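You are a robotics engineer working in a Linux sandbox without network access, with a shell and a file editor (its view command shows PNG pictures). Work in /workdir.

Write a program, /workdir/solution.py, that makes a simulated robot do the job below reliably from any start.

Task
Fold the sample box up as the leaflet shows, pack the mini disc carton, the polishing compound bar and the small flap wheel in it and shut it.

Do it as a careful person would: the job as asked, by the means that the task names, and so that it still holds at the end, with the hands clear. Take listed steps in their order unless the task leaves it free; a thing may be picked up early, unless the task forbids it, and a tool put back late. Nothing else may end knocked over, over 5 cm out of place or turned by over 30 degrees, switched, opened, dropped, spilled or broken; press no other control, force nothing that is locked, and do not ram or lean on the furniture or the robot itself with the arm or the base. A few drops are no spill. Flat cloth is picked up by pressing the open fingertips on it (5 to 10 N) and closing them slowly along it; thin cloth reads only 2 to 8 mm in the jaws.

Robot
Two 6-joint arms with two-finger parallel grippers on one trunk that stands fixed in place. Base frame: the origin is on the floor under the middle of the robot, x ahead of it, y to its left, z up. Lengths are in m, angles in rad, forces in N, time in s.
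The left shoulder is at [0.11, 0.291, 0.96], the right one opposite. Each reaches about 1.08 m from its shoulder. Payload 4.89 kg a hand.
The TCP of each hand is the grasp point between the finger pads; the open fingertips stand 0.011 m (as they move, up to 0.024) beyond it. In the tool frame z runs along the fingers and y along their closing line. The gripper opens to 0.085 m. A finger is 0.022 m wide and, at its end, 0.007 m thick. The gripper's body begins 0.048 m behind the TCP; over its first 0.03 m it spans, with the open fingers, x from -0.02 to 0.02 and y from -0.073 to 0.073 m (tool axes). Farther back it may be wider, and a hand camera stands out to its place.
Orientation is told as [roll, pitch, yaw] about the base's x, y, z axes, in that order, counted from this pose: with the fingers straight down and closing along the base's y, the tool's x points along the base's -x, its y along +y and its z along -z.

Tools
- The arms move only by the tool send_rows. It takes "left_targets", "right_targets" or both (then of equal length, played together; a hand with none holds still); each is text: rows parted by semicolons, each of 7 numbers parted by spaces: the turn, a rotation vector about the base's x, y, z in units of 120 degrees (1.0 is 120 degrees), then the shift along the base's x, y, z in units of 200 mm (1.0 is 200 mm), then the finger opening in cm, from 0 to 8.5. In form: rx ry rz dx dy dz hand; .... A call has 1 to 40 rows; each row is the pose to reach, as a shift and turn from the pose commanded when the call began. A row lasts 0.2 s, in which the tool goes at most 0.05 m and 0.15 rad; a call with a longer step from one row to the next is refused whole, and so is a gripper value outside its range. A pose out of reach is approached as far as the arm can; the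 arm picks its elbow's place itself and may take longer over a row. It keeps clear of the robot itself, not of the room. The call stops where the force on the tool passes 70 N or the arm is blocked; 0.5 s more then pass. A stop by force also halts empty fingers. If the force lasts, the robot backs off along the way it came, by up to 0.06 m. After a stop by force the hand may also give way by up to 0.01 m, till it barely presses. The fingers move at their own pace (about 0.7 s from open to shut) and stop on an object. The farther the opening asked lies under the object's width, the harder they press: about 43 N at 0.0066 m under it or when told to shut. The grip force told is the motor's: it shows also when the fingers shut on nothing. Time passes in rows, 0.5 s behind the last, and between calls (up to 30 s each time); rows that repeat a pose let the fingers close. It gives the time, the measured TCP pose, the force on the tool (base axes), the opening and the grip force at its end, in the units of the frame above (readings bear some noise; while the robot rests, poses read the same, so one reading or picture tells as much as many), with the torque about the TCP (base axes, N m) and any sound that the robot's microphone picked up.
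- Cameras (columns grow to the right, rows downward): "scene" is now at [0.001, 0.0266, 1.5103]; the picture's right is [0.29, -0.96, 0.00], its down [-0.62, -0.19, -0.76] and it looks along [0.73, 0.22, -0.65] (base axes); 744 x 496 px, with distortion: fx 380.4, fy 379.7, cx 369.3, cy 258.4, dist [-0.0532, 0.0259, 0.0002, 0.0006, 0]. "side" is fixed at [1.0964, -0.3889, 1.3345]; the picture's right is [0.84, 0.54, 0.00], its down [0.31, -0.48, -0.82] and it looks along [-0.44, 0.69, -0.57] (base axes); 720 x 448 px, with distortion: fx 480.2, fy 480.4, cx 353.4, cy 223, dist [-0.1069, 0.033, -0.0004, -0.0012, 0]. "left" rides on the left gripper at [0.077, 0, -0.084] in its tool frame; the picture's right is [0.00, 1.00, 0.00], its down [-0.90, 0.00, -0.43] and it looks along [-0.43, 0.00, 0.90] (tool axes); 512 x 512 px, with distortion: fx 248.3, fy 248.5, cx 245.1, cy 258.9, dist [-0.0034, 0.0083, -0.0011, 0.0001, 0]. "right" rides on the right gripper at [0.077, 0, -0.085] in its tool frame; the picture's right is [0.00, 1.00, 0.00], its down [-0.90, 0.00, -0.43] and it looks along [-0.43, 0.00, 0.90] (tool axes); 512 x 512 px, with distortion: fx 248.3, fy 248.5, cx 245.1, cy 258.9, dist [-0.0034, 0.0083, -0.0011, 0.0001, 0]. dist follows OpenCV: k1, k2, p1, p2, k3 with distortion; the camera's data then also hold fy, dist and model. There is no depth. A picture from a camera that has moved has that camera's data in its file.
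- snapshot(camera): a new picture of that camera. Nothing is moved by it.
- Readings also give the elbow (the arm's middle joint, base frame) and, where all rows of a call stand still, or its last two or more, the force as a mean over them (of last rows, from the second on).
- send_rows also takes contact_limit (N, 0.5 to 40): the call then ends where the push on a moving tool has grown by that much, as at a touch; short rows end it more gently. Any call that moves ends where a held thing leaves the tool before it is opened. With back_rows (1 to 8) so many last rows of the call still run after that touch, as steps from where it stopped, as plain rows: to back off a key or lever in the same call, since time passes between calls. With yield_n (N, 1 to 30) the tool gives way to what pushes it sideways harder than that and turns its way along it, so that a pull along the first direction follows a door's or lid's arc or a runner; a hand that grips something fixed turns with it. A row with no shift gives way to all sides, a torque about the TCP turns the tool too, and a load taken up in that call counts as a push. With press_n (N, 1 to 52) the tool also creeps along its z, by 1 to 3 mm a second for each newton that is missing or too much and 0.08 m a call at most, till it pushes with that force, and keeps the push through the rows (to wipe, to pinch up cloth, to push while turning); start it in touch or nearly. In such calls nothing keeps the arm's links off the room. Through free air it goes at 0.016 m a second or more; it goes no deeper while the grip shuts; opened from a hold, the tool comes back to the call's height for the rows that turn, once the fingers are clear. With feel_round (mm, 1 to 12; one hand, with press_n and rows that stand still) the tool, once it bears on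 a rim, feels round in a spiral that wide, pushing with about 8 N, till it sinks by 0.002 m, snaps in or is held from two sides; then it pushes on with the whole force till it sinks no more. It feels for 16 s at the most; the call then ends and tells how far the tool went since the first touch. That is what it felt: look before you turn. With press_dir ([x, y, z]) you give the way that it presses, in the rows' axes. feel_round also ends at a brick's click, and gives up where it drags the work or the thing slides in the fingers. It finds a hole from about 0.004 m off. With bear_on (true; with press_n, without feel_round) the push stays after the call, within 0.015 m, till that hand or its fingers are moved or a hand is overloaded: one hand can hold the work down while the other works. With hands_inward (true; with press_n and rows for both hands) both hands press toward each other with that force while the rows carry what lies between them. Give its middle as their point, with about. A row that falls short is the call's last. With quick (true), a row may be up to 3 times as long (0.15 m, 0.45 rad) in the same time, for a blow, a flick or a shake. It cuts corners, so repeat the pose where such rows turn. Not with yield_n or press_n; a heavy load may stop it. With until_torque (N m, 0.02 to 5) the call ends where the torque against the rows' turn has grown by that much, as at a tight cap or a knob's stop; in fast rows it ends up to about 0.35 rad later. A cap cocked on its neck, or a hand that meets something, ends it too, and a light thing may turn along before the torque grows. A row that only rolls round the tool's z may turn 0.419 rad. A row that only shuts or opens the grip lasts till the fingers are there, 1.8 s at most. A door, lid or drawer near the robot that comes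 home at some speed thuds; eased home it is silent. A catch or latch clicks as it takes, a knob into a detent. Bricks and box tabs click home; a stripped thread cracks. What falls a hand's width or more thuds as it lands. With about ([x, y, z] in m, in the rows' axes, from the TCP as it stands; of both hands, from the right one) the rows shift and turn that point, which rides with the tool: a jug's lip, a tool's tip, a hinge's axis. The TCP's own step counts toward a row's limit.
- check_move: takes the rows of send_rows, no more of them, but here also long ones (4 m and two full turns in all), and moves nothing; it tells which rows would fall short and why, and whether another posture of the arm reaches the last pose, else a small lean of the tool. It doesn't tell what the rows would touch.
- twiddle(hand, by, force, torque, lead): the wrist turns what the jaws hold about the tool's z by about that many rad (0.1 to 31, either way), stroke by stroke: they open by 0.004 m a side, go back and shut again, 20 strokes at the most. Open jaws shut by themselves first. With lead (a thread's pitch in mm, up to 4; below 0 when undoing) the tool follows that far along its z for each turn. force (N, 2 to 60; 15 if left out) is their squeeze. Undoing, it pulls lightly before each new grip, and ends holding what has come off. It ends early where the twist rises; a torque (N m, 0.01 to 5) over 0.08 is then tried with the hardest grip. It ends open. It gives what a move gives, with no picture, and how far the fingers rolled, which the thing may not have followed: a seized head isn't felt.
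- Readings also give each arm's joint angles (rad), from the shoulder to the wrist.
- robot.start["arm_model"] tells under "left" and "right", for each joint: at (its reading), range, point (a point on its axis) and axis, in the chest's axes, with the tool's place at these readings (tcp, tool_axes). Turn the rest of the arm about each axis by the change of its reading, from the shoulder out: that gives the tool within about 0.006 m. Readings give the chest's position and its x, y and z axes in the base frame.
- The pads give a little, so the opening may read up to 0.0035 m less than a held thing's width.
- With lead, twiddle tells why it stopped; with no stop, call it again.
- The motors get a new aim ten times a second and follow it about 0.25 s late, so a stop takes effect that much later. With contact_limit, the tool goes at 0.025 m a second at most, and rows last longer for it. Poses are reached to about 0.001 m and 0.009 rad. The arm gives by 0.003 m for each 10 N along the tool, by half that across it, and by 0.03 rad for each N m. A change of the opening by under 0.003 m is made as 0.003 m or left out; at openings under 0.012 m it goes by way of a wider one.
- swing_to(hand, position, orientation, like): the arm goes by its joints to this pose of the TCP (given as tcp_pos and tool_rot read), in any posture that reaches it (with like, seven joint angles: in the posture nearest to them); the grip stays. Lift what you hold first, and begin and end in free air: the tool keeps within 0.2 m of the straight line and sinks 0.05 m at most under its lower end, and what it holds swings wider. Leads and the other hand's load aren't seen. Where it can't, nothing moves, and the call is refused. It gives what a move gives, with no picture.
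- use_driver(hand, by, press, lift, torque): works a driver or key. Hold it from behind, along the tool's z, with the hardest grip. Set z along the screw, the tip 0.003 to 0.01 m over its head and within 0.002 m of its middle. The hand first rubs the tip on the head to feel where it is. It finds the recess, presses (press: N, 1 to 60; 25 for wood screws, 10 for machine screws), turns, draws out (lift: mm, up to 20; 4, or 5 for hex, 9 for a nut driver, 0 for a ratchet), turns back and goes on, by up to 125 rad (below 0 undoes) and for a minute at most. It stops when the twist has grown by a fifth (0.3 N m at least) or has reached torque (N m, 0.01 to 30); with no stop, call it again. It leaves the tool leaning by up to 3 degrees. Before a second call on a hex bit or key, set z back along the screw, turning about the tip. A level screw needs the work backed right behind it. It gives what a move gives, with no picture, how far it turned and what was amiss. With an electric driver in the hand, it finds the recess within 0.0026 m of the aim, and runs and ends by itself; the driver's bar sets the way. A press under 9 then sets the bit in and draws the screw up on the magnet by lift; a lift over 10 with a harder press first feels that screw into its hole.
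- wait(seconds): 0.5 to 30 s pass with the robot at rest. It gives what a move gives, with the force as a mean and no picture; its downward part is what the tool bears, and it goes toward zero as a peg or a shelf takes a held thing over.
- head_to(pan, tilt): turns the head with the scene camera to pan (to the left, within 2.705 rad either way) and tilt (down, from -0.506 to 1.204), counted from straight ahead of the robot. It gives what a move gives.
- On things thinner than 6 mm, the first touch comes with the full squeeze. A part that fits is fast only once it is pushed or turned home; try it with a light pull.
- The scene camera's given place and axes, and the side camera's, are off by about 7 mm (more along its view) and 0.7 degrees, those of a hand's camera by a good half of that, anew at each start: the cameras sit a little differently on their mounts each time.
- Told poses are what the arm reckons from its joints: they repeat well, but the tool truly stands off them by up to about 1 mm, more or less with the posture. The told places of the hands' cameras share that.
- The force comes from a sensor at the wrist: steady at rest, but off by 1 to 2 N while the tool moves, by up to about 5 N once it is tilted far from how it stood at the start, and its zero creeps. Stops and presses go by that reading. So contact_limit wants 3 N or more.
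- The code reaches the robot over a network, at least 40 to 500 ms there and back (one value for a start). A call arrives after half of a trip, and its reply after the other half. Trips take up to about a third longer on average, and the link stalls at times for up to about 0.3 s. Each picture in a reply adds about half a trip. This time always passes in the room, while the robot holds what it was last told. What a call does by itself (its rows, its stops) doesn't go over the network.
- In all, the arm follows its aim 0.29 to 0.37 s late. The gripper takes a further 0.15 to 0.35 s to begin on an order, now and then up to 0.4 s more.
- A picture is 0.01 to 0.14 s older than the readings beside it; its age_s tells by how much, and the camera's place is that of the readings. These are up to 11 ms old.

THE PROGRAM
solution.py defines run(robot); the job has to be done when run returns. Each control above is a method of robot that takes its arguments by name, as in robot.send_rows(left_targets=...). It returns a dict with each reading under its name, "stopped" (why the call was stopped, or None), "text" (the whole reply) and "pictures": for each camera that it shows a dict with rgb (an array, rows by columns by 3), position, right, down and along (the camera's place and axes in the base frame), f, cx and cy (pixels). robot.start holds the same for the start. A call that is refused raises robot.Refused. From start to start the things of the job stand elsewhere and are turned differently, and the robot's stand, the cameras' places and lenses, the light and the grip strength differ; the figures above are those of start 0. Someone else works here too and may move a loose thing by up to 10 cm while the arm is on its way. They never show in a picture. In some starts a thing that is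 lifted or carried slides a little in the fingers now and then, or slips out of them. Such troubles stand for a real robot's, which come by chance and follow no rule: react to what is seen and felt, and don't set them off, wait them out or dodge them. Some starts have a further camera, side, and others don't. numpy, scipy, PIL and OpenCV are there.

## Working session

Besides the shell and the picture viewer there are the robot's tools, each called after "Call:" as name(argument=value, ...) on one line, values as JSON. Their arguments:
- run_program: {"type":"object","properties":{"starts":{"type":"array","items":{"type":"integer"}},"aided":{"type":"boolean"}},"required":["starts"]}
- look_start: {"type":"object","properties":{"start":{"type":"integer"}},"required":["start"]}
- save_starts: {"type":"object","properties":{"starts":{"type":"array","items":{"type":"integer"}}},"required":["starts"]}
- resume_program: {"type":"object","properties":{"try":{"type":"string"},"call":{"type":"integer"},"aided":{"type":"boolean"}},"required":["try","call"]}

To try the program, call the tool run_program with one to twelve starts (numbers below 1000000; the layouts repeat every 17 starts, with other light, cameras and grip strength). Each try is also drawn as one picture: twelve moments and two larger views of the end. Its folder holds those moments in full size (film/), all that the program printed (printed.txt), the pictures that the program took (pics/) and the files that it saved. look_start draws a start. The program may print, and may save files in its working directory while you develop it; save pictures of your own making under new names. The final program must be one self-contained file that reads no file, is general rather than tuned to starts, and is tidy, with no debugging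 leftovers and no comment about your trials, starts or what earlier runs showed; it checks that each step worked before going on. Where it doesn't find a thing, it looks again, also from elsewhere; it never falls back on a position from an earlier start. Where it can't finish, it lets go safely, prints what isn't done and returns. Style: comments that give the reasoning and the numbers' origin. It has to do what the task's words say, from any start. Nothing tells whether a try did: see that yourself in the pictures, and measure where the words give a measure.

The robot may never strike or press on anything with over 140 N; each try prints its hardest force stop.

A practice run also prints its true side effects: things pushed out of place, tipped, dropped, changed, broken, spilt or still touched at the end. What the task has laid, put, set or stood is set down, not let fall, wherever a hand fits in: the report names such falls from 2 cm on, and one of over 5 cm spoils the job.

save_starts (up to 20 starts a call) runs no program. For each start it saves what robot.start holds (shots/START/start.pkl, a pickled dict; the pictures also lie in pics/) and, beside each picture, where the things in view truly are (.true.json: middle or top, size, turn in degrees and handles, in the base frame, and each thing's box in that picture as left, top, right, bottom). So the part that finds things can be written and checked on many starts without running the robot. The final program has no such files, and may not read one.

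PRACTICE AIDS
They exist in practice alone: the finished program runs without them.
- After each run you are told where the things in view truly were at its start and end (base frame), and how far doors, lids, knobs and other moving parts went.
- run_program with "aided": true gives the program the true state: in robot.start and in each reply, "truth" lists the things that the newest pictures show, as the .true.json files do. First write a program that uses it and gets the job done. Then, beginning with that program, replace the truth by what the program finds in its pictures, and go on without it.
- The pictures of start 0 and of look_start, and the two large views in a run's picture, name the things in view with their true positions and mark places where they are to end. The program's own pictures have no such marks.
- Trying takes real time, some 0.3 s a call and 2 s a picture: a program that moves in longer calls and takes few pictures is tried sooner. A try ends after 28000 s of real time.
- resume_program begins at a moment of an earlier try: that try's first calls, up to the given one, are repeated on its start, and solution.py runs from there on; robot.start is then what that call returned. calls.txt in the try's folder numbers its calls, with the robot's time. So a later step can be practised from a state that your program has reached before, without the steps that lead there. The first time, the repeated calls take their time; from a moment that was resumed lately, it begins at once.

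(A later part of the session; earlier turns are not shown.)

```bash
cd /workdir; ls; wc -l src/*; cat src/a_base.py
```

```text
__pycache__
cam.py
crop.py
dev.py
fold.py
geo.py
kin.py
lib.py
montage.py
opt.py
opt2.py
opt3.py
pics
runs
shots
solution.py
src
stages.py
start0
t1.py
t2.py
tv.py
tview.py
v
  169 src/a_base.py
  233 src/b_view.py
   72 src/c_items.py
  138 src/d_arms.py
  432 src/e_job.py
 1044 total
"""Fold the sample box, pack the three samples and shut the lid.

Shut fingertips fold the card while the other hand pins it to the table.  A model of
the blank is fitted to the hand cameras' pictures before every fold (where is the box?)
and after it (did the panel stay up?).

Box frame, in mm: origin on the table under the middle of the base, X away from the
table's near edge, Y toward the lid, Z up.  Panel angles are in degrees, 0 being flat.
"""
from collections import namedtuple

import cv2
import numpy as np
from scipy.spatial.transform import Rotation

LEFT, RIGHT = 'left', 'right'
UP = np.array([0.0, 0.0, 1.0])


class GiveUp(Exception):
    """A step could not be done, even on repeating it."""


def vec(*values):
    return np.array(values, float)


def unit(v):
    return v / np.linalg.norm(v, axis=-1, keepdims=True)


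def sin(degrees):
    return np.sin(np.radians(degrees))


def cos(degrees):
    return np.cos(np.radians(degrees))


def turn(axis, degrees):
    return Rotation.from_rotvec(np.radians(degrees) * np.asarray(axis, float)).as_matrix()


def heading(v):
    return np.degrees(np.arctan2(v[1], v[0]))


def wrap(degrees, period=360):
    return (degrees + period / 2) % period - period / 2


# ---------------------------------------------------------------- the blank

CARD = 2.7        # thickness; the hinges lie in the middle of the card
WALL = 51.2       # back hinge to lid hinge
LID = 162.8       # lid hinge to flap hinge
BACK_Y = 86.5     # the back hinge; the front hinge lies opposite

Panel = namedtuple('Panel', 'parent hinge outward outline')


def make_panels():
    """The cutting pattern as measured on the flat blank; parents come first."""
    def panel(parent, hinge, outward, outline):
        corners = np.array(outline, float)
        if cv2.contourArea(corners.astype(np.float32), True) < 0:
            corners = corners[::-1]
        return Panel(parent, vec(*hinge, CARD / 2), vec(*outward, 0), corners)

    def strip(half0, y0, half1, y1):
        return [(-half0, y0), (half0, y0), (half1, y1), (-half1, y1)]

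    panels = {
        'base': panel(None, (0, 0), (0, 0), strip(91.5, -86.5, 91.5, 86.5)),
        'front wall': panel('base', (0, -86.5), (0, -1), strip(92.5, -86.5, 92.5, -137.7)),
        'wall top': panel('front wall', (0, -137.7), (0, -1), strip(89, -137.7, 89, -144.3)),
        'inner wall': panel('wall top', (0, -144.3), (0, -1), strip(88.5, -144.3, 85, -194.5)),
        'back wall': panel('base', (0, 86.5), (0, 1), strip(92, 86.5, 92, 137.7)),
        'lid': panel('back wall', (0, 137.7), (0, 1), strip(88, 137.7, 88, 300.5)),
        'flap': panel('lid', (0, 300.5), (0, 1), strip(82, 300.5, 70, 343)),
    }
    wing = [(87, 143), (97, 146), (107, 154), (116, 165), (123, 177), (129, 191),
            (129, 277), (87, 293)]
    for s, name in ((-1, 'near'), (1, 'far')):
        panels[name + ' side'] = panel(
            'base', (s * 91.5, 0), (s, 0),
            [(s * 91.5, -83), (s * 143, -83), (s * 143, 83), (s * 91.5, 83)])
        for t, end, tip in ((-1, 'front', 143), (1, 'back', 141)):
            ear = [(94.5, 83), (141, 83), (141, tip - 20), (131, tip), (94.5, tip)]
            panels['%s %s ear' % (name, end)] = panel(
                name + ' side', (0, t * 83), (0, t), [(s * x, t * y) for x, y in ear])
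        panels[name + ' wing'] = panel('lid', (s * 87, 0), (s, 0), [(s * x, y) for x, y in wing])
    return panels


PANELS = make_panels()
HINGES = [name for name in PANELS if name != 'base']


def lineage(name):
    """The panel and all panels between it and the base."""
    return [] if name == 'base' else [name] + lineage(PANELS[name].parent)


def rim_points(corners, spacing=4.0):
    """Points along a counterclockwise outline, off its corners, and their outward normals."""
    points, normals = [], []
    for a, b in zip(corners, np.roll(corners, -1, 0)):
        count = max(1, int(np.linalg.norm(b - a) / spacing) - 1)
        along = unit(b - a)
        points += [a + (b - a) * (k + 1) / (count + 1) for k in range(count)]
        normals += [(along[1], -along[0], 0)] * count
    return np.c_[points, np.full(len(points), CARD / 2)], np.array(normals)


RIMS = {name: rim_points(panel.outline) for name, panel in PANELS.items()}


class Box:
    """What is known of the box: its place and every hinge's angle, each with a spread."""

    def __init__(self, centre, yaw):
        self.centre, self.yaw = vec(*centre), yaw
        self.angle = dict.fromkeys(HINGES, 0.0)
        self.spread = dict.fromkeys(HINGES, 0.1)
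        self.level_spread = 0.006    # of the table's height (m), until a finger has felt it

    def copy(self):
        other = Box(self.centre, self.yaw)
        other.angle, other.spread = dict(self.angle), dict(self.spread)
        other.level_spread = self.level_spread
        return other

    def expect(self, name, angle, spread):
        self.angle[name], self.spread[name] = float(angle), spread

    @property
    def axes(self):
        return turn(UP, self.yaw)

    def world(self, points):
        return self.centre + np.asarray(points, float) @ self.axes.T / 1000

    def local(self, points):
        return (np.asarray(points, float) - self.centre) @ self.axes * 1000

    def frames(self):
        """For each panel the turn and shift that take the flat pattern to the box frame."""
        frames = {'base': (np.eye(3), np.zeros(3))}
        for name in HINGES:
            panel = PANELS[name]
            rot, shift = frames[panel.parent]
            fold = turn(np.cross(panel.outward, UP), self.angle[name])
            frames[name] = rot @ fold, rot @ (panel.hinge - fold @ panel.hinge) + shift
        return frames

    def first_hit(self, eye, targets):
        """Share of the way from eye to each target at which card is met (inf: never)."""
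        nearest = np.full(len(targets), np.inf)
        for name, (rot, shift) in self.frames().items():
            start, way = (eye - shift) @ rot, (targets - eye) @ rot
            share = (CARD / 2 - start[2]) / np.where(abs(way[:, 2]) < 1e-6, 1e-6, way[:, 2])
            spot = start[:2] + way[:, :2] * share[:, None]
            corners = PANELS[name].outline
            sides = unit(np.roll(corners, -1, 0) - corners)
            inward = np.c_[-sides[:, 1], sides[:, 0]]
            inside = (spot @ inward.T - (corners * inward).sum(1)).min(1) > 0
            nearest = np.where(inside & (share > 0), np.minimum(nearest, share), nearest)
        return nearest
```

```bash
cd /workdir; cat src/b_view.py src/c_items.py
```

```text
# ---------------------------------------------------------------- pictures

class View:
    """A picture and its camera.  Colours are log ratios taken against the green table
    top in the same picture, which removes the camera's brightness and cast."""

    def __init__(self, camera, picture, tint=(-0.21, -0.16)):
        self.camera = camera
        self.told_eye = vec(*picture['position'])
        self.told_axes = np.array([picture['right'], picture['down'], picture['along']], float)
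        self.lens = np.array([[picture['f'], 0, picture['cx']],
                              [0, picture.get('fy', picture['f']), picture['cy']], [0, 0, 1.0]])
        self.dist = vec(*picture.get('dist', [0] * 5))
        self.remount(np.zeros(6))
        logs = np.log(cv2.GaussianBlur(picture['rgb'].astype(np.float32), (0, 0), 0.8) + 6)
        red, blue = logs[..., 0] - logs[..., 1], logs[..., 2] - logs[..., 1]
        self.light = logs[..., 1].copy()
        green = (red < -0.09) & (red > -0.35) & (blue < -0.04) & (self.light > np.log(50))
        if green.sum() > 1500:
            tint = np.median(red[green]), np.median(blue[green])
        self.tint = tint
        self.red, self.blue = red - np.float32(tint[0]), blue - np.float32(tint[1])
        # Red over blue is 0 on the table, about 0.22 on the floor and 0.46 on the card.
        self.warm = self.red - self.blue
        lit = self.light > np.log(35)
        self.card = lit & (self.warm > 0.35) & (self.warm < 0.85) & (self.red > 0.27)
        self.table = lit & (abs(self.red) < 0.1) & (abs(self.blue) < 0.11)

    def remount(self, mount):
        """Correct the told place by a shift (m) and a turn (rad) in the camera's own axes."""
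        self.eye = self.told_eye + mount[:3] @ self.told_axes
        self.axes = Rotation.from_rotvec(mount[3:]).as_matrix().T @ self.told_axes

    def project(self, points):
        """Pixels of world points; those behind or far beside the camera land far outside."""
        c = (np.asarray(points, float) - self.eye) @ self.axes.T
        depth = np.maximum(c[..., 2], 1e-3)
        x, y = np.clip(c[..., 0] / depth, -2, 2), np.clip(c[..., 1] / depth, -2, 2)
        k1, k2, p1, p2, k3 = self.dist
        r2 = x * x + y * y
        gain = 1 + r2 * (k1 + r2 * (k2 + r2 * k3))
        bent = np.stack([x * gain + 2 * p1 * x * y + p2 * (r2 + 2 * x * x),
                         y * gain + 2 * p2 * x * y + p1 * (r2 + 2 * y * y)], -1)
        pixels = bent * self.lens.diagonal()[:2] + self.lens[:2, 2]
        return np.where((c[..., 2:] > 0.02) & (r2[..., None] < 3.5), pixels, -1e4)

    def on_level(self, pixels, z):
        """Where the rays through these pixels meet the level z."""
        flat = cv2.undistortPoints(np.asarray(pixels, float).reshape(-1, 1, 2), self.lens, self.dist)
        rays = np.c_[flat.reshape(-1, 2), np.ones(len(flat))] @ self.axes
        return self.eye + rays * ((z - self.eye[2]) / np.minimum(rays[:, 2:], -1e-3))

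    def shows(self, pixels, margin=3):
        height, width = self.light.shape
        return ((pixels > margin) & (pixels < vec(width, height) - 1 - margin)).all(-1)

    @staticmethod
    def read(image, pixels):
        """Interpolated values of the image at an (n, m, 2) array of pixels; 0 outside."""
        if not pixels.size:
            return np.zeros(pixels.shape[:2], np.float32)
        return cv2.remap(np.asarray(image, np.float32), pixels.astype(np.float32), None,
                         cv2.INTER_LINEAR)

    def from_above(self, image, middle, half, cell):
        """The image laid on the level of middle: rows run along world y, columns along x."""
        steps = np.arange(-half, half + cell / 2, cell)
        x, y = np.meshgrid(middle[0] + steps, middle[1] + steps)
        return self.read(image, self.project(np.stack([x, y, np.full_like(x, middle[2])], -1)))


Edges = namedtuple('Edges', 'point pixel across gradient panel outer')


def visible_edges(view, box, names=PANELS):
    """The rim points of these panels that the card does not hide from the camera.

    across is the picture's direction out of the panel, gradient the pixels that the
    edge moves that way per metre, and outer tells that no card lies behind the edge.
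    """
    frames, eye = box.frames(), box.local(view.eye)
    points, planes, panels = [], [], []
    for name in names:
        rot, shift = frames[name]
        rim, outward = RIMS[name][0] @ rot.T + shift, RIMS[name][1] @ rot.T
        plane = unit(np.cross(np.cross(outward, rot[:, 2]), rim - eye))
        plane *= np.where((plane * outward).sum(1) < 0, -1, 1)[:, None]
        # Of the card's two faces, the one that stands out farther makes the contour.
        points.append(rim + np.tanh(4 * plane @ rot[:, 2])[:, None] * rot[:, 2] * CARD / 2)
        planes.append(plane)
        panels += [name] * len(rim)
    points, planes = np.vstack(points), np.vstack(planes)
    world, normals = box.world(points), planes @ box.axes.T
    pixels = view.project(world)
    step = view.project(world + normals * 1e-3) - pixels
    gain = np.maximum(np.linalg.norm(step, axis=1, keepdims=True), 1e-6)
    distance = np.linalg.norm(points - eye, axis=1)
    behind = box.first_hit(eye, points + planes * 0.3)
    keep = view.shows(pixels, 5) & ((behind - 1) * distance > -2.5)
    outer = np.isinf(behind)
    for aside in (2, 5):
        outer &= np.isinf(box.first_hit(eye, points + planes * aside))
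    parts = world, pixels, step / gain, normals * gain * 1e3, np.array(panels), outer
    return Edges(*(part[keep] for part in parts))


def match_contour(view, edges, reach):
    """For each edge point the offset (px) at which the card ends, and whether one was found."""
    offsets = np.arange(-reach - 3, reach + 3.1, 0.5)
    pixels = edges.pixel[:, None] + edges.across[:, None] * offsets[:, None]
    warm, light = view.read(view.warm, pixels), view.read(view.light, pixels)
    inner, beyond = warm[:, :-12], warm[:, 12:]
    drop = warm[:, 4:-8] - warm[:, 8:-4]
    # A dark thing beyond the card is a finger in front of it, not its edge.
    real = ((inner > 0.33) & (inner - beyond > 0.14) & (light[:, 12:] > light[:, :-12] - 1.0)
            & view.shows(pixels[:, :-12], 0) & view.shows(pixels[:, 12:], 0))
    rank = np.where(real, drop / (1 + (offsets[6:-6] / reach) ** 2), 0)
    best, rows = rank.argmax(1), np.arange(len(rank))
    # The edge lies at the middle of the fall in warmth around the best place.
    around = best[:, None] + 6 + np.arange(-4, 5)
    fall = np.maximum(warm[rows[:, None], around - 1] - warm[rows[:, None], around + 1], 1e-4) ** 2
    return (fall * offsets[around]).sum(1) / fall.sum(1), rank[rows, best] > 0.06


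def fit_box(views, box, mounts=None, reaches=(12, 12, 7, 4, 3)):
    """Fit the box's place and its loose hinges to the card's contour in the views.

    With mounts (camera -> correction) those cameras' mounts are fitted too.  Returns
    the fitted box and the share of the contour in plain view that agrees with it.
    """
    start, box, cameras = box, box.copy(), list(mounts or ())
    # The priors hold what a picture cannot tell.  The mounts' come from the robot's data.
    spread = np.r_[0.01, 0.01, np.radians([3] + [box.spread[name] for name in HINGES]),
                   np.tile([0.004] * 3 + [0.008] * 3, len(cameras))]
    agree = 0.0
    for reach in reaches:
        frames, rows, misses, plain = box.frames(), [], [], 0
        for view in views:
            if view.camera in cameras:
                view.remount(mounts[view.camera])
            edges = visible_edges(view, box)
            edges = Edges(*(part[edges.outer] for part in edges))
            miss, found = match_contour(view, edges, reach)
            beside = edges.pixel[:, None] + edges.across[:, None] * vec(-4, 4)[:, None]
            clear = view.read(view.card | view.table, beside).min(1) > 0.5
            plain += (clear | found & (abs(miss) < 1.5)).sum()
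            g, p = edges.gradient[found], edges.point[found]
            columns = [g[:, 0], g[:, 1], np.cross(p - box.centre, g)[:, 2]]
            for name in HINGES:
                panel, (rot, shift) = PANELS[name], frames[name]
                axis = box.axes @ rot @ np.cross(panel.outward, UP)
                moved = np.isin(edges.panel[found], [n for n in HINGES if name in lineage(n)])
                columns.append(moved * (np.cross(p - box.world(rot @ panel.hinge + shift), g) @ axis))
            for camera in cameras:
                own = -1.0 * (camera == view.camera)
                columns += [*(own * g @ view.axes.T).T,
                            *(own * np.cross(p - view.eye, g) @ view.axes.T).T]
            rows.append(np.stack(columns, 1))
            misses.append(miss[found])
        rows, misses = np.vstack(rows), np.concatenate(misses)
        if len(misses) < 25:
            return start, 0.0
        gone = np.concatenate([(box.centre - start.centre)[:2], np.radians(
            [box.yaw - start.yaw] + [box.angle[name] - start.angle[name] for name in HINGES]),
            *(mounts[camera] for camera in cameras)])
        left = misses
        for scale in (reach, reach / 2, reach / 4, reach / 4):
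            # Neighbouring points share their errors, so each counts as good to 2 px only.
            weight = 0.25 / (1 + (left / scale) ** 2) ** 2
            step = np.linalg.solve(rows.T * weight @ rows + np.diag(spread ** -2.0),
                                   rows.T * weight @ misses - gone / spread ** 2)
            left = misses - rows @ step
        box.centre[:2] += step[:2]
        box.yaw += np.degrees(step[2])
        for k, name in enumerate(HINGES):
            box.angle[name] += np.degrees(step[3 + k])
        for camera, change in zip(cameras, step[3 + len(HINGES):].reshape(-1, 6)):
            mounts[camera] = mounts[camera] + change
        agree = (abs(left) < 1.5).sum() / max(plain, 50)
    return box, agree


def search_box(view, box, half, yaws):
    """Slide and turn the box's outline over the picture; return the best box and its score."""
    cell, size = 0.005, 80
    seen = view.from_above(view.card * 1.0 - view.table, box.centre, half + size * cell, cell)
    best, best_score = box, -1.0
    for yaw in yaws:
        trial = box.copy()
        trial.yaw = yaw
        shape = np.zeros((2 * size + 1,) * 2, np.uint8)
        for name, (rot, shift) in trial.frames().items():
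            outline = PANELS[name].outline
            corners = trial.world(np.c_[outline, np.zeros(len(outline))] @ rot.T + shift)
            rays = corners - view.eye
            ground = view.eye + rays * (box.centre[2] - view.eye[2]) / np.minimum(rays[:, 2:], -0.03)
            cells = (ground - box.centre)[:, :2] / cell + size
            cv2.fillConvexPoly(shape, np.round(cells * 8).astype(np.int32), 1, shift=3)
        pattern = 2.0 * shape.astype(np.float32) - cv2.dilate(shape, np.ones((11, 11), np.uint8))
        scores = cv2.matchTemplate(seen, pattern, cv2.TM_CCORR) / abs(pattern).sum()
        _, score, _, spot = cv2.minMaxLoc(scores)
        if score > best_score:
            trial.centre[:2] += vec(*spot) * cell - half
            best, best_score = trial, score
    return best, best_score


Table = namedtuple('Table', 'yaw edge left_end')


def find_table(view, z):
    """The green top's near edge: the heading into the table, its distance and its left end."""
    middle, half, cell = vec(0.8, 0, z), 1.1, 0.005
    green = (view.from_above(view.table, middle, half, cell) > 0.5).astype(np.uint8)
    green = cv2.morphologyEx(green, cv2.MORPH_OPEN, np.ones((4, 4), np.uint8))
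    card = (view.from_above(view.card, middle, half, cell) > 0.5).astype(np.uint8)
    count, labels = cv2.connectedComponents(cv2.dilate(green | card, np.ones((5, 5), np.uint8)))
    sizes = np.bincount(labels[green > 0], minlength=count)
    if sizes.max() * cell ** 2 < 0.05:
        return None
    top = green * (labels == sizes.argmax())
    rim = top - cv2.erode(top, np.ones((3, 3), np.uint8))
    points = np.argwhere(rim)[:, ::-1] * cell - half + middle[:2]

    def support(yaw):
        depth = points @ vec(cos(yaw), sin(yaw))
        edge = np.percentile(depth, 1)
        return (abs(depth - edge - 0.002) < 0.006).sum() * (edge > 0.25), yaw, edge

    _, yaw, edge = max(support(yaw) for yaw in np.arange(-70, 70.1, 0.5))
    return Table(yaw, edge, np.percentile(points @ vec(-sin(yaw), cos(yaw)), 98))


# ---------------------------------------------------------------- the samples

Sample = namedtuple('Sample', 'name length width slot')
Found = namedtuple('Found', 'centre yaw score')
SAMPLE_HEIGHT = 0.02
# Sizes in mm.  The slots leave the jaws room beside each sample, and keep all of them
# clear of the wings and the flap that come down along the walls.
BAR = Sample('polishing compound bar', 85, 36, (0, 46))
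CARTON = Sample('mini disc carton', 55, 55, (33, -20))
WHEEL = Sample('small flap wheel', 50, 50, (-33, -20))
SAMPLES = (BAR, CARTON, WHEEL)


def footprint(sample, centre, yaw):
    """The sample's outline on its stand, in world points; its length lies along yaw."""
    if sample is WHEEL:
        around = np.arange(0, 360, 20)
        outline = np.c_[cos(around), sin(around), 0 * around]
    else:
        outline = vec((1, 1, 0), (-1, 1, 0), (-1, -1, 0), (1, -1, 0))
    return centre + outline * vec(sample.length, sample.width, 0) / 2000 @ turn(UP, yaw).T


def sample_colours(view, sample):
    """Pixels of the sample's telling colour, and pixels of its second colour."""
    def ramp(image, low, high):
        return np.clip((image - low) / (high - low), 0, 1)

    yellow = ramp(view.warm, 0.62, 0.85) * (view.red > 0.3) * (view.red < 0.75)
    if sample is CARTON:
        return yellow, 0 * yellow
    if sample is WHEEL:
        return ramp(-view.warm, 0.12, 0.3) * (view.blue > 0.15), yellow
    # The bar is a deeper green than the table and bears white print.
    usual = cv2.medianBlur((view.light * 40).astype(np.uint8), 71) / 40
    white = ramp(view.light - usual, 0.04, 0.15) * (abs(view.warm) < 0.22)
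    return ramp(-view.red, 0.04, 0.14) * (view.blue < 0.12), white


def find_sample(view, sample, middle, half):
    """The best match of the sample's silhouette within half (m) of middle, on that level."""
    key, second = sample_colours(view, sample)
    coarse = view.from_above(key, middle + UP * SAMPLE_HEIGHT / 2, half, 0.004)
    # Blobs of the sample's size stand out against their surroundings.
    blobs = cv2.GaussianBlur(coarse, (0, 0), 5) - 1.5 * cv2.GaussianBlur(coarse, (0, 0), 16)
    best, cell, size, slide = Found(middle, 0.0, 0.0), 0.0015, 60, 0.03
    for _ in range(3):
        _, height, _, spot = cv2.minMaxLoc(blobs)
        if height < 0.02:
            break
        cv2.circle(blobs, spot, 14, 0, -1)
        guess = middle + vec(*(vec(*spot) * 0.004 - half), 0)
        own, other = (view.from_above(image, guess, slide + size * cell, cell)
                      for image in (key, second))
        near = cv2.dilate((own > 0.5).astype(np.uint8), np.ones((21, 21), np.uint8))
        seen = cv2.morphologyEx(np.maximum(own, other * near), cv2.MORPH_CLOSE, np.ones((7, 7)))
        period = 1 if sample is WHEEL else 90 if sample is CARTON else 180
        for yaw in np.arange(0, period, 3):
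            foot = footprint(sample, guess, yaw)
            top = view.eye + (foot + UP * SAMPLE_HEIGHT - view.eye) / (
                1 - SAMPLE_HEIGHT / (view.eye[2] - guess[2]))
            cells = (np.vstack([foot, top]) - guess)[:, :2] / cell + size
            shape = np.zeros((2 * size + 1,) * 2, np.uint8)
            cv2.fillConvexPoly(shape, cv2.convexHull(np.round(cells * 8).astype(np.int32)), 1, shift=3)
            pattern = 2.0 * shape.astype(np.float32) - cv2.dilate(shape, np.ones((13, 13), np.uint8))
            scores = cv2.matchTemplate(seen, pattern, cv2.TM_CCORR) / shape.sum()
            _, score, _, spot = cv2.minMaxLoc(cv2.GaussianBlur(scores, (0, 0), 1))
            if score > best.score:
                best = Found(guess + vec(*(vec(*spot) * cell - slide), 0), float(yaw), score)
    return best
```

```bash
cd /workdir; cat src/d_arms.py
```

```text
# ---------------------------------------------------------------- the arms

Pose = namedtuple('Pose', 'place axes grip')    # TCP (m), tool axes as columns, opening (m)
DOWN = np.diag([-1.0, 1.0, -1.0])               # the tool's axes at zero roll, pitch and yaw
SHOULDER = {LEFT: vec(0.06, 0.42, 0.96), RIGHT: vec(0.06, -0.42, 0.96)}   # from the arm model
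TIP_CORNERS = vec(*((x, y, 0) for x in (-11, 11) for y in (-6.5, 6.5)))   # shut fingers, mm
BULGE = 12.5      # half the thickness of the shut fingers just above their tips, mm


def attitude(camera, lean_x=0, lean_y=0):
    """Tool axes with the camera toward that heading and the wrist leaning along X and Y."""
    wrist = unit(vec(np.tan(np.radians(lean_x)), np.tan(np.radians(lean_y)), 1))
    axis = np.cross(UP, wrist)
    lean = turn(axis / max(np.linalg.norm(axis), 1e-9), np.degrees(np.arccos(wrist[2])))
    return lean @ turn(UP, camera - 180) @ DOWN


def finger_length(grip):
    """How far the tips stand beyond the TCP: the fingers swing on links of 57.5 mm."""
    return np.sqrt(0.0575 ** 2 - (grip / 2 - 0.0055) ** 2) - 0.033


def spare_reach(hand, pose):
    """How much farther (m) the arm could stretch at this pose, and its last joint's angle.

    The link lengths are those of the arm model: upper arm and forearm together 0.8172,
    the wrist 0.1333 to the side and 0.0997 down, and 0.242 from there to the TCP.
    """
    along = pose.axes[:, 2]
    wrist = pose.place - 0.242 * along - SHOULDER[hand]
    aside = np.arcsin(min(1.0, 0.1333 / np.hypot(wrist[0], wrist[1])))
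    swing = heading(wrist) + np.degrees(aside) * (1 if hand == LEFT else -1)
    link = unit(np.cross(along, vec(-sin(swing), cos(swing), 0)))
    forearm_end = wrist - 0.0997 * link
    stretch = np.hypot(forearm_end @ vec(cos(swing), sin(swing), 0), forearm_end[2])
    roll = np.arctan2(-pose.axes[:, 0] @ np.cross(along, link), -pose.axes[:, 0] @ link)
    return 0.8172 - stretch, roll


def reachable(hand, *poses):
    """With 12 mm of stretch and some of the last joint's 3.05 rad to spare."""
    return all(spare > 0.012 and abs(roll) < 2.75
               for spare, roll in (spare_reach(hand, pose) for pose in poses))


def shifted(pose, by):
    return pose._replace(place=pose.place + by)


class Arms:
    """Absolute poses on top of send_rows, whose rows count from the last commanded pose."""

    def __init__(self, robot):
        self.robot, self.state, self.heard = robot, robot.start, ''
        self.aim = {hand: Pose(None, None, min(0.085, self.opening(hand))) for hand in (LEFT, RIGHT)}
        self.settle(LEFT, RIGHT)

    def settle(self, *hands):
        """Count on from the measured pose.  Done under load, this keeps the load."""
        for hand in hands:
            axes = Rotation.from_euler('xyz', self.state[hand + '_tool_rot']).as_matrix() @ DOWN
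            self.aim[hand] = Pose(vec(*self.state[hand + '_tcp_pos']), axes, self.aim[hand].grip)

    def opening(self, hand):
        return self.state[hand + '_grip_width']

    def force(self, hand):
        return vec(*self.state[hand + '_contact_force'])

    def tip(self, hand):
        pose = self.aim[hand]
        return pose.place + pose.axes[:, 2] * finger_length(pose.grip)

    def take(self, reply):
        self.state = reply
        self.heard += ''.join(line for line in reply['text'].split('\n') if line.startswith('heard'))

    def wait(self, seconds):
        self.take(self.robot.wait(seconds=seconds))

    def between(self, start, poses, step):
        """Rows through the poses, at most step (m) and 0.13 rad apart."""
        rows = []
        for end in poses:
            way = end.place - start.place
            swing = Rotation.from_matrix(end.axes @ start.axes.T).as_rotvec()
            count = int(max(np.linalg.norm(way) / step, np.linalg.norm(swing) / 0.13)) + 1
            rows += [Pose(start.place + way * k / count,
                          Rotation.from_rotvec(swing * k / count).as_matrix() @ start.axes, end.grip)
                     for k in range(1, count + 1)]
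            start = end
        return rows

    def row_text(self, hand, pose):
        start = self.aim[hand]
        swing = Rotation.from_matrix(pose.axes @ start.axes.T).as_rotvec() / np.radians(120)
        return ' '.join('%.5f' % v for v in (*swing, *(pose.place - start.place) / 0.2, pose.grip * 100))

    def move(self, paths, step=0.04, **options):
        """Take each hand through its poses; False if the move was stopped or fell short."""
        rows = {hand: self.between(self.aim[hand], poses, step) for hand, poses in paths.items()}
        count = max(len(own) for own in rows.values())
        rows = {hand: own + own[-1:] * (count - len(own)) for hand, own in rows.items()}
        for first in range(0, count, 40):
            self.take(self.robot.send_rows(
                **{hand + '_targets': '; '.join(self.row_text(hand, pose) for pose in own[first:first + 40])
                   for hand, own in rows.items()}, **options))
            for hand, own in rows.items():
                self.aim[hand] = own[first:first + 40][-1]
            if self.state['stopped'] or any('out of reach' in key for key in self.state):
                self.settle(*rows)
                return False
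        return True

    def go(self, hand, *poses, step=0.04, **options):
        return self.move({hand: poses}, step, **options)

    def press(self, hands, force, direction, **options):
        """Creep along direction for two seconds until the hands push with that force."""
        self.move({hand: [self.aim[hand]] * 10 for hand in hands}, press_n=force,
                  press_dir=[float(v) for v in direction], **options)
        self.settle(*hands)

    def feel(self, hand, pose, expected, force=5):
        """Go down to pose until something bears the tool; False if nothing does.

        The force reading is noisy in motion, so a stop above the expected TCP height
        counts only if the force is still there at rest.
        """
        for _ in range(4):
            before = self.force(hand)[2]
            if self.go(hand, pose, step=0.002, contact_limit=force):
                return False
            if self.aim[hand].place[2] < expected or self.force(hand)[2] - before > force / 2:
                break
        return True
```

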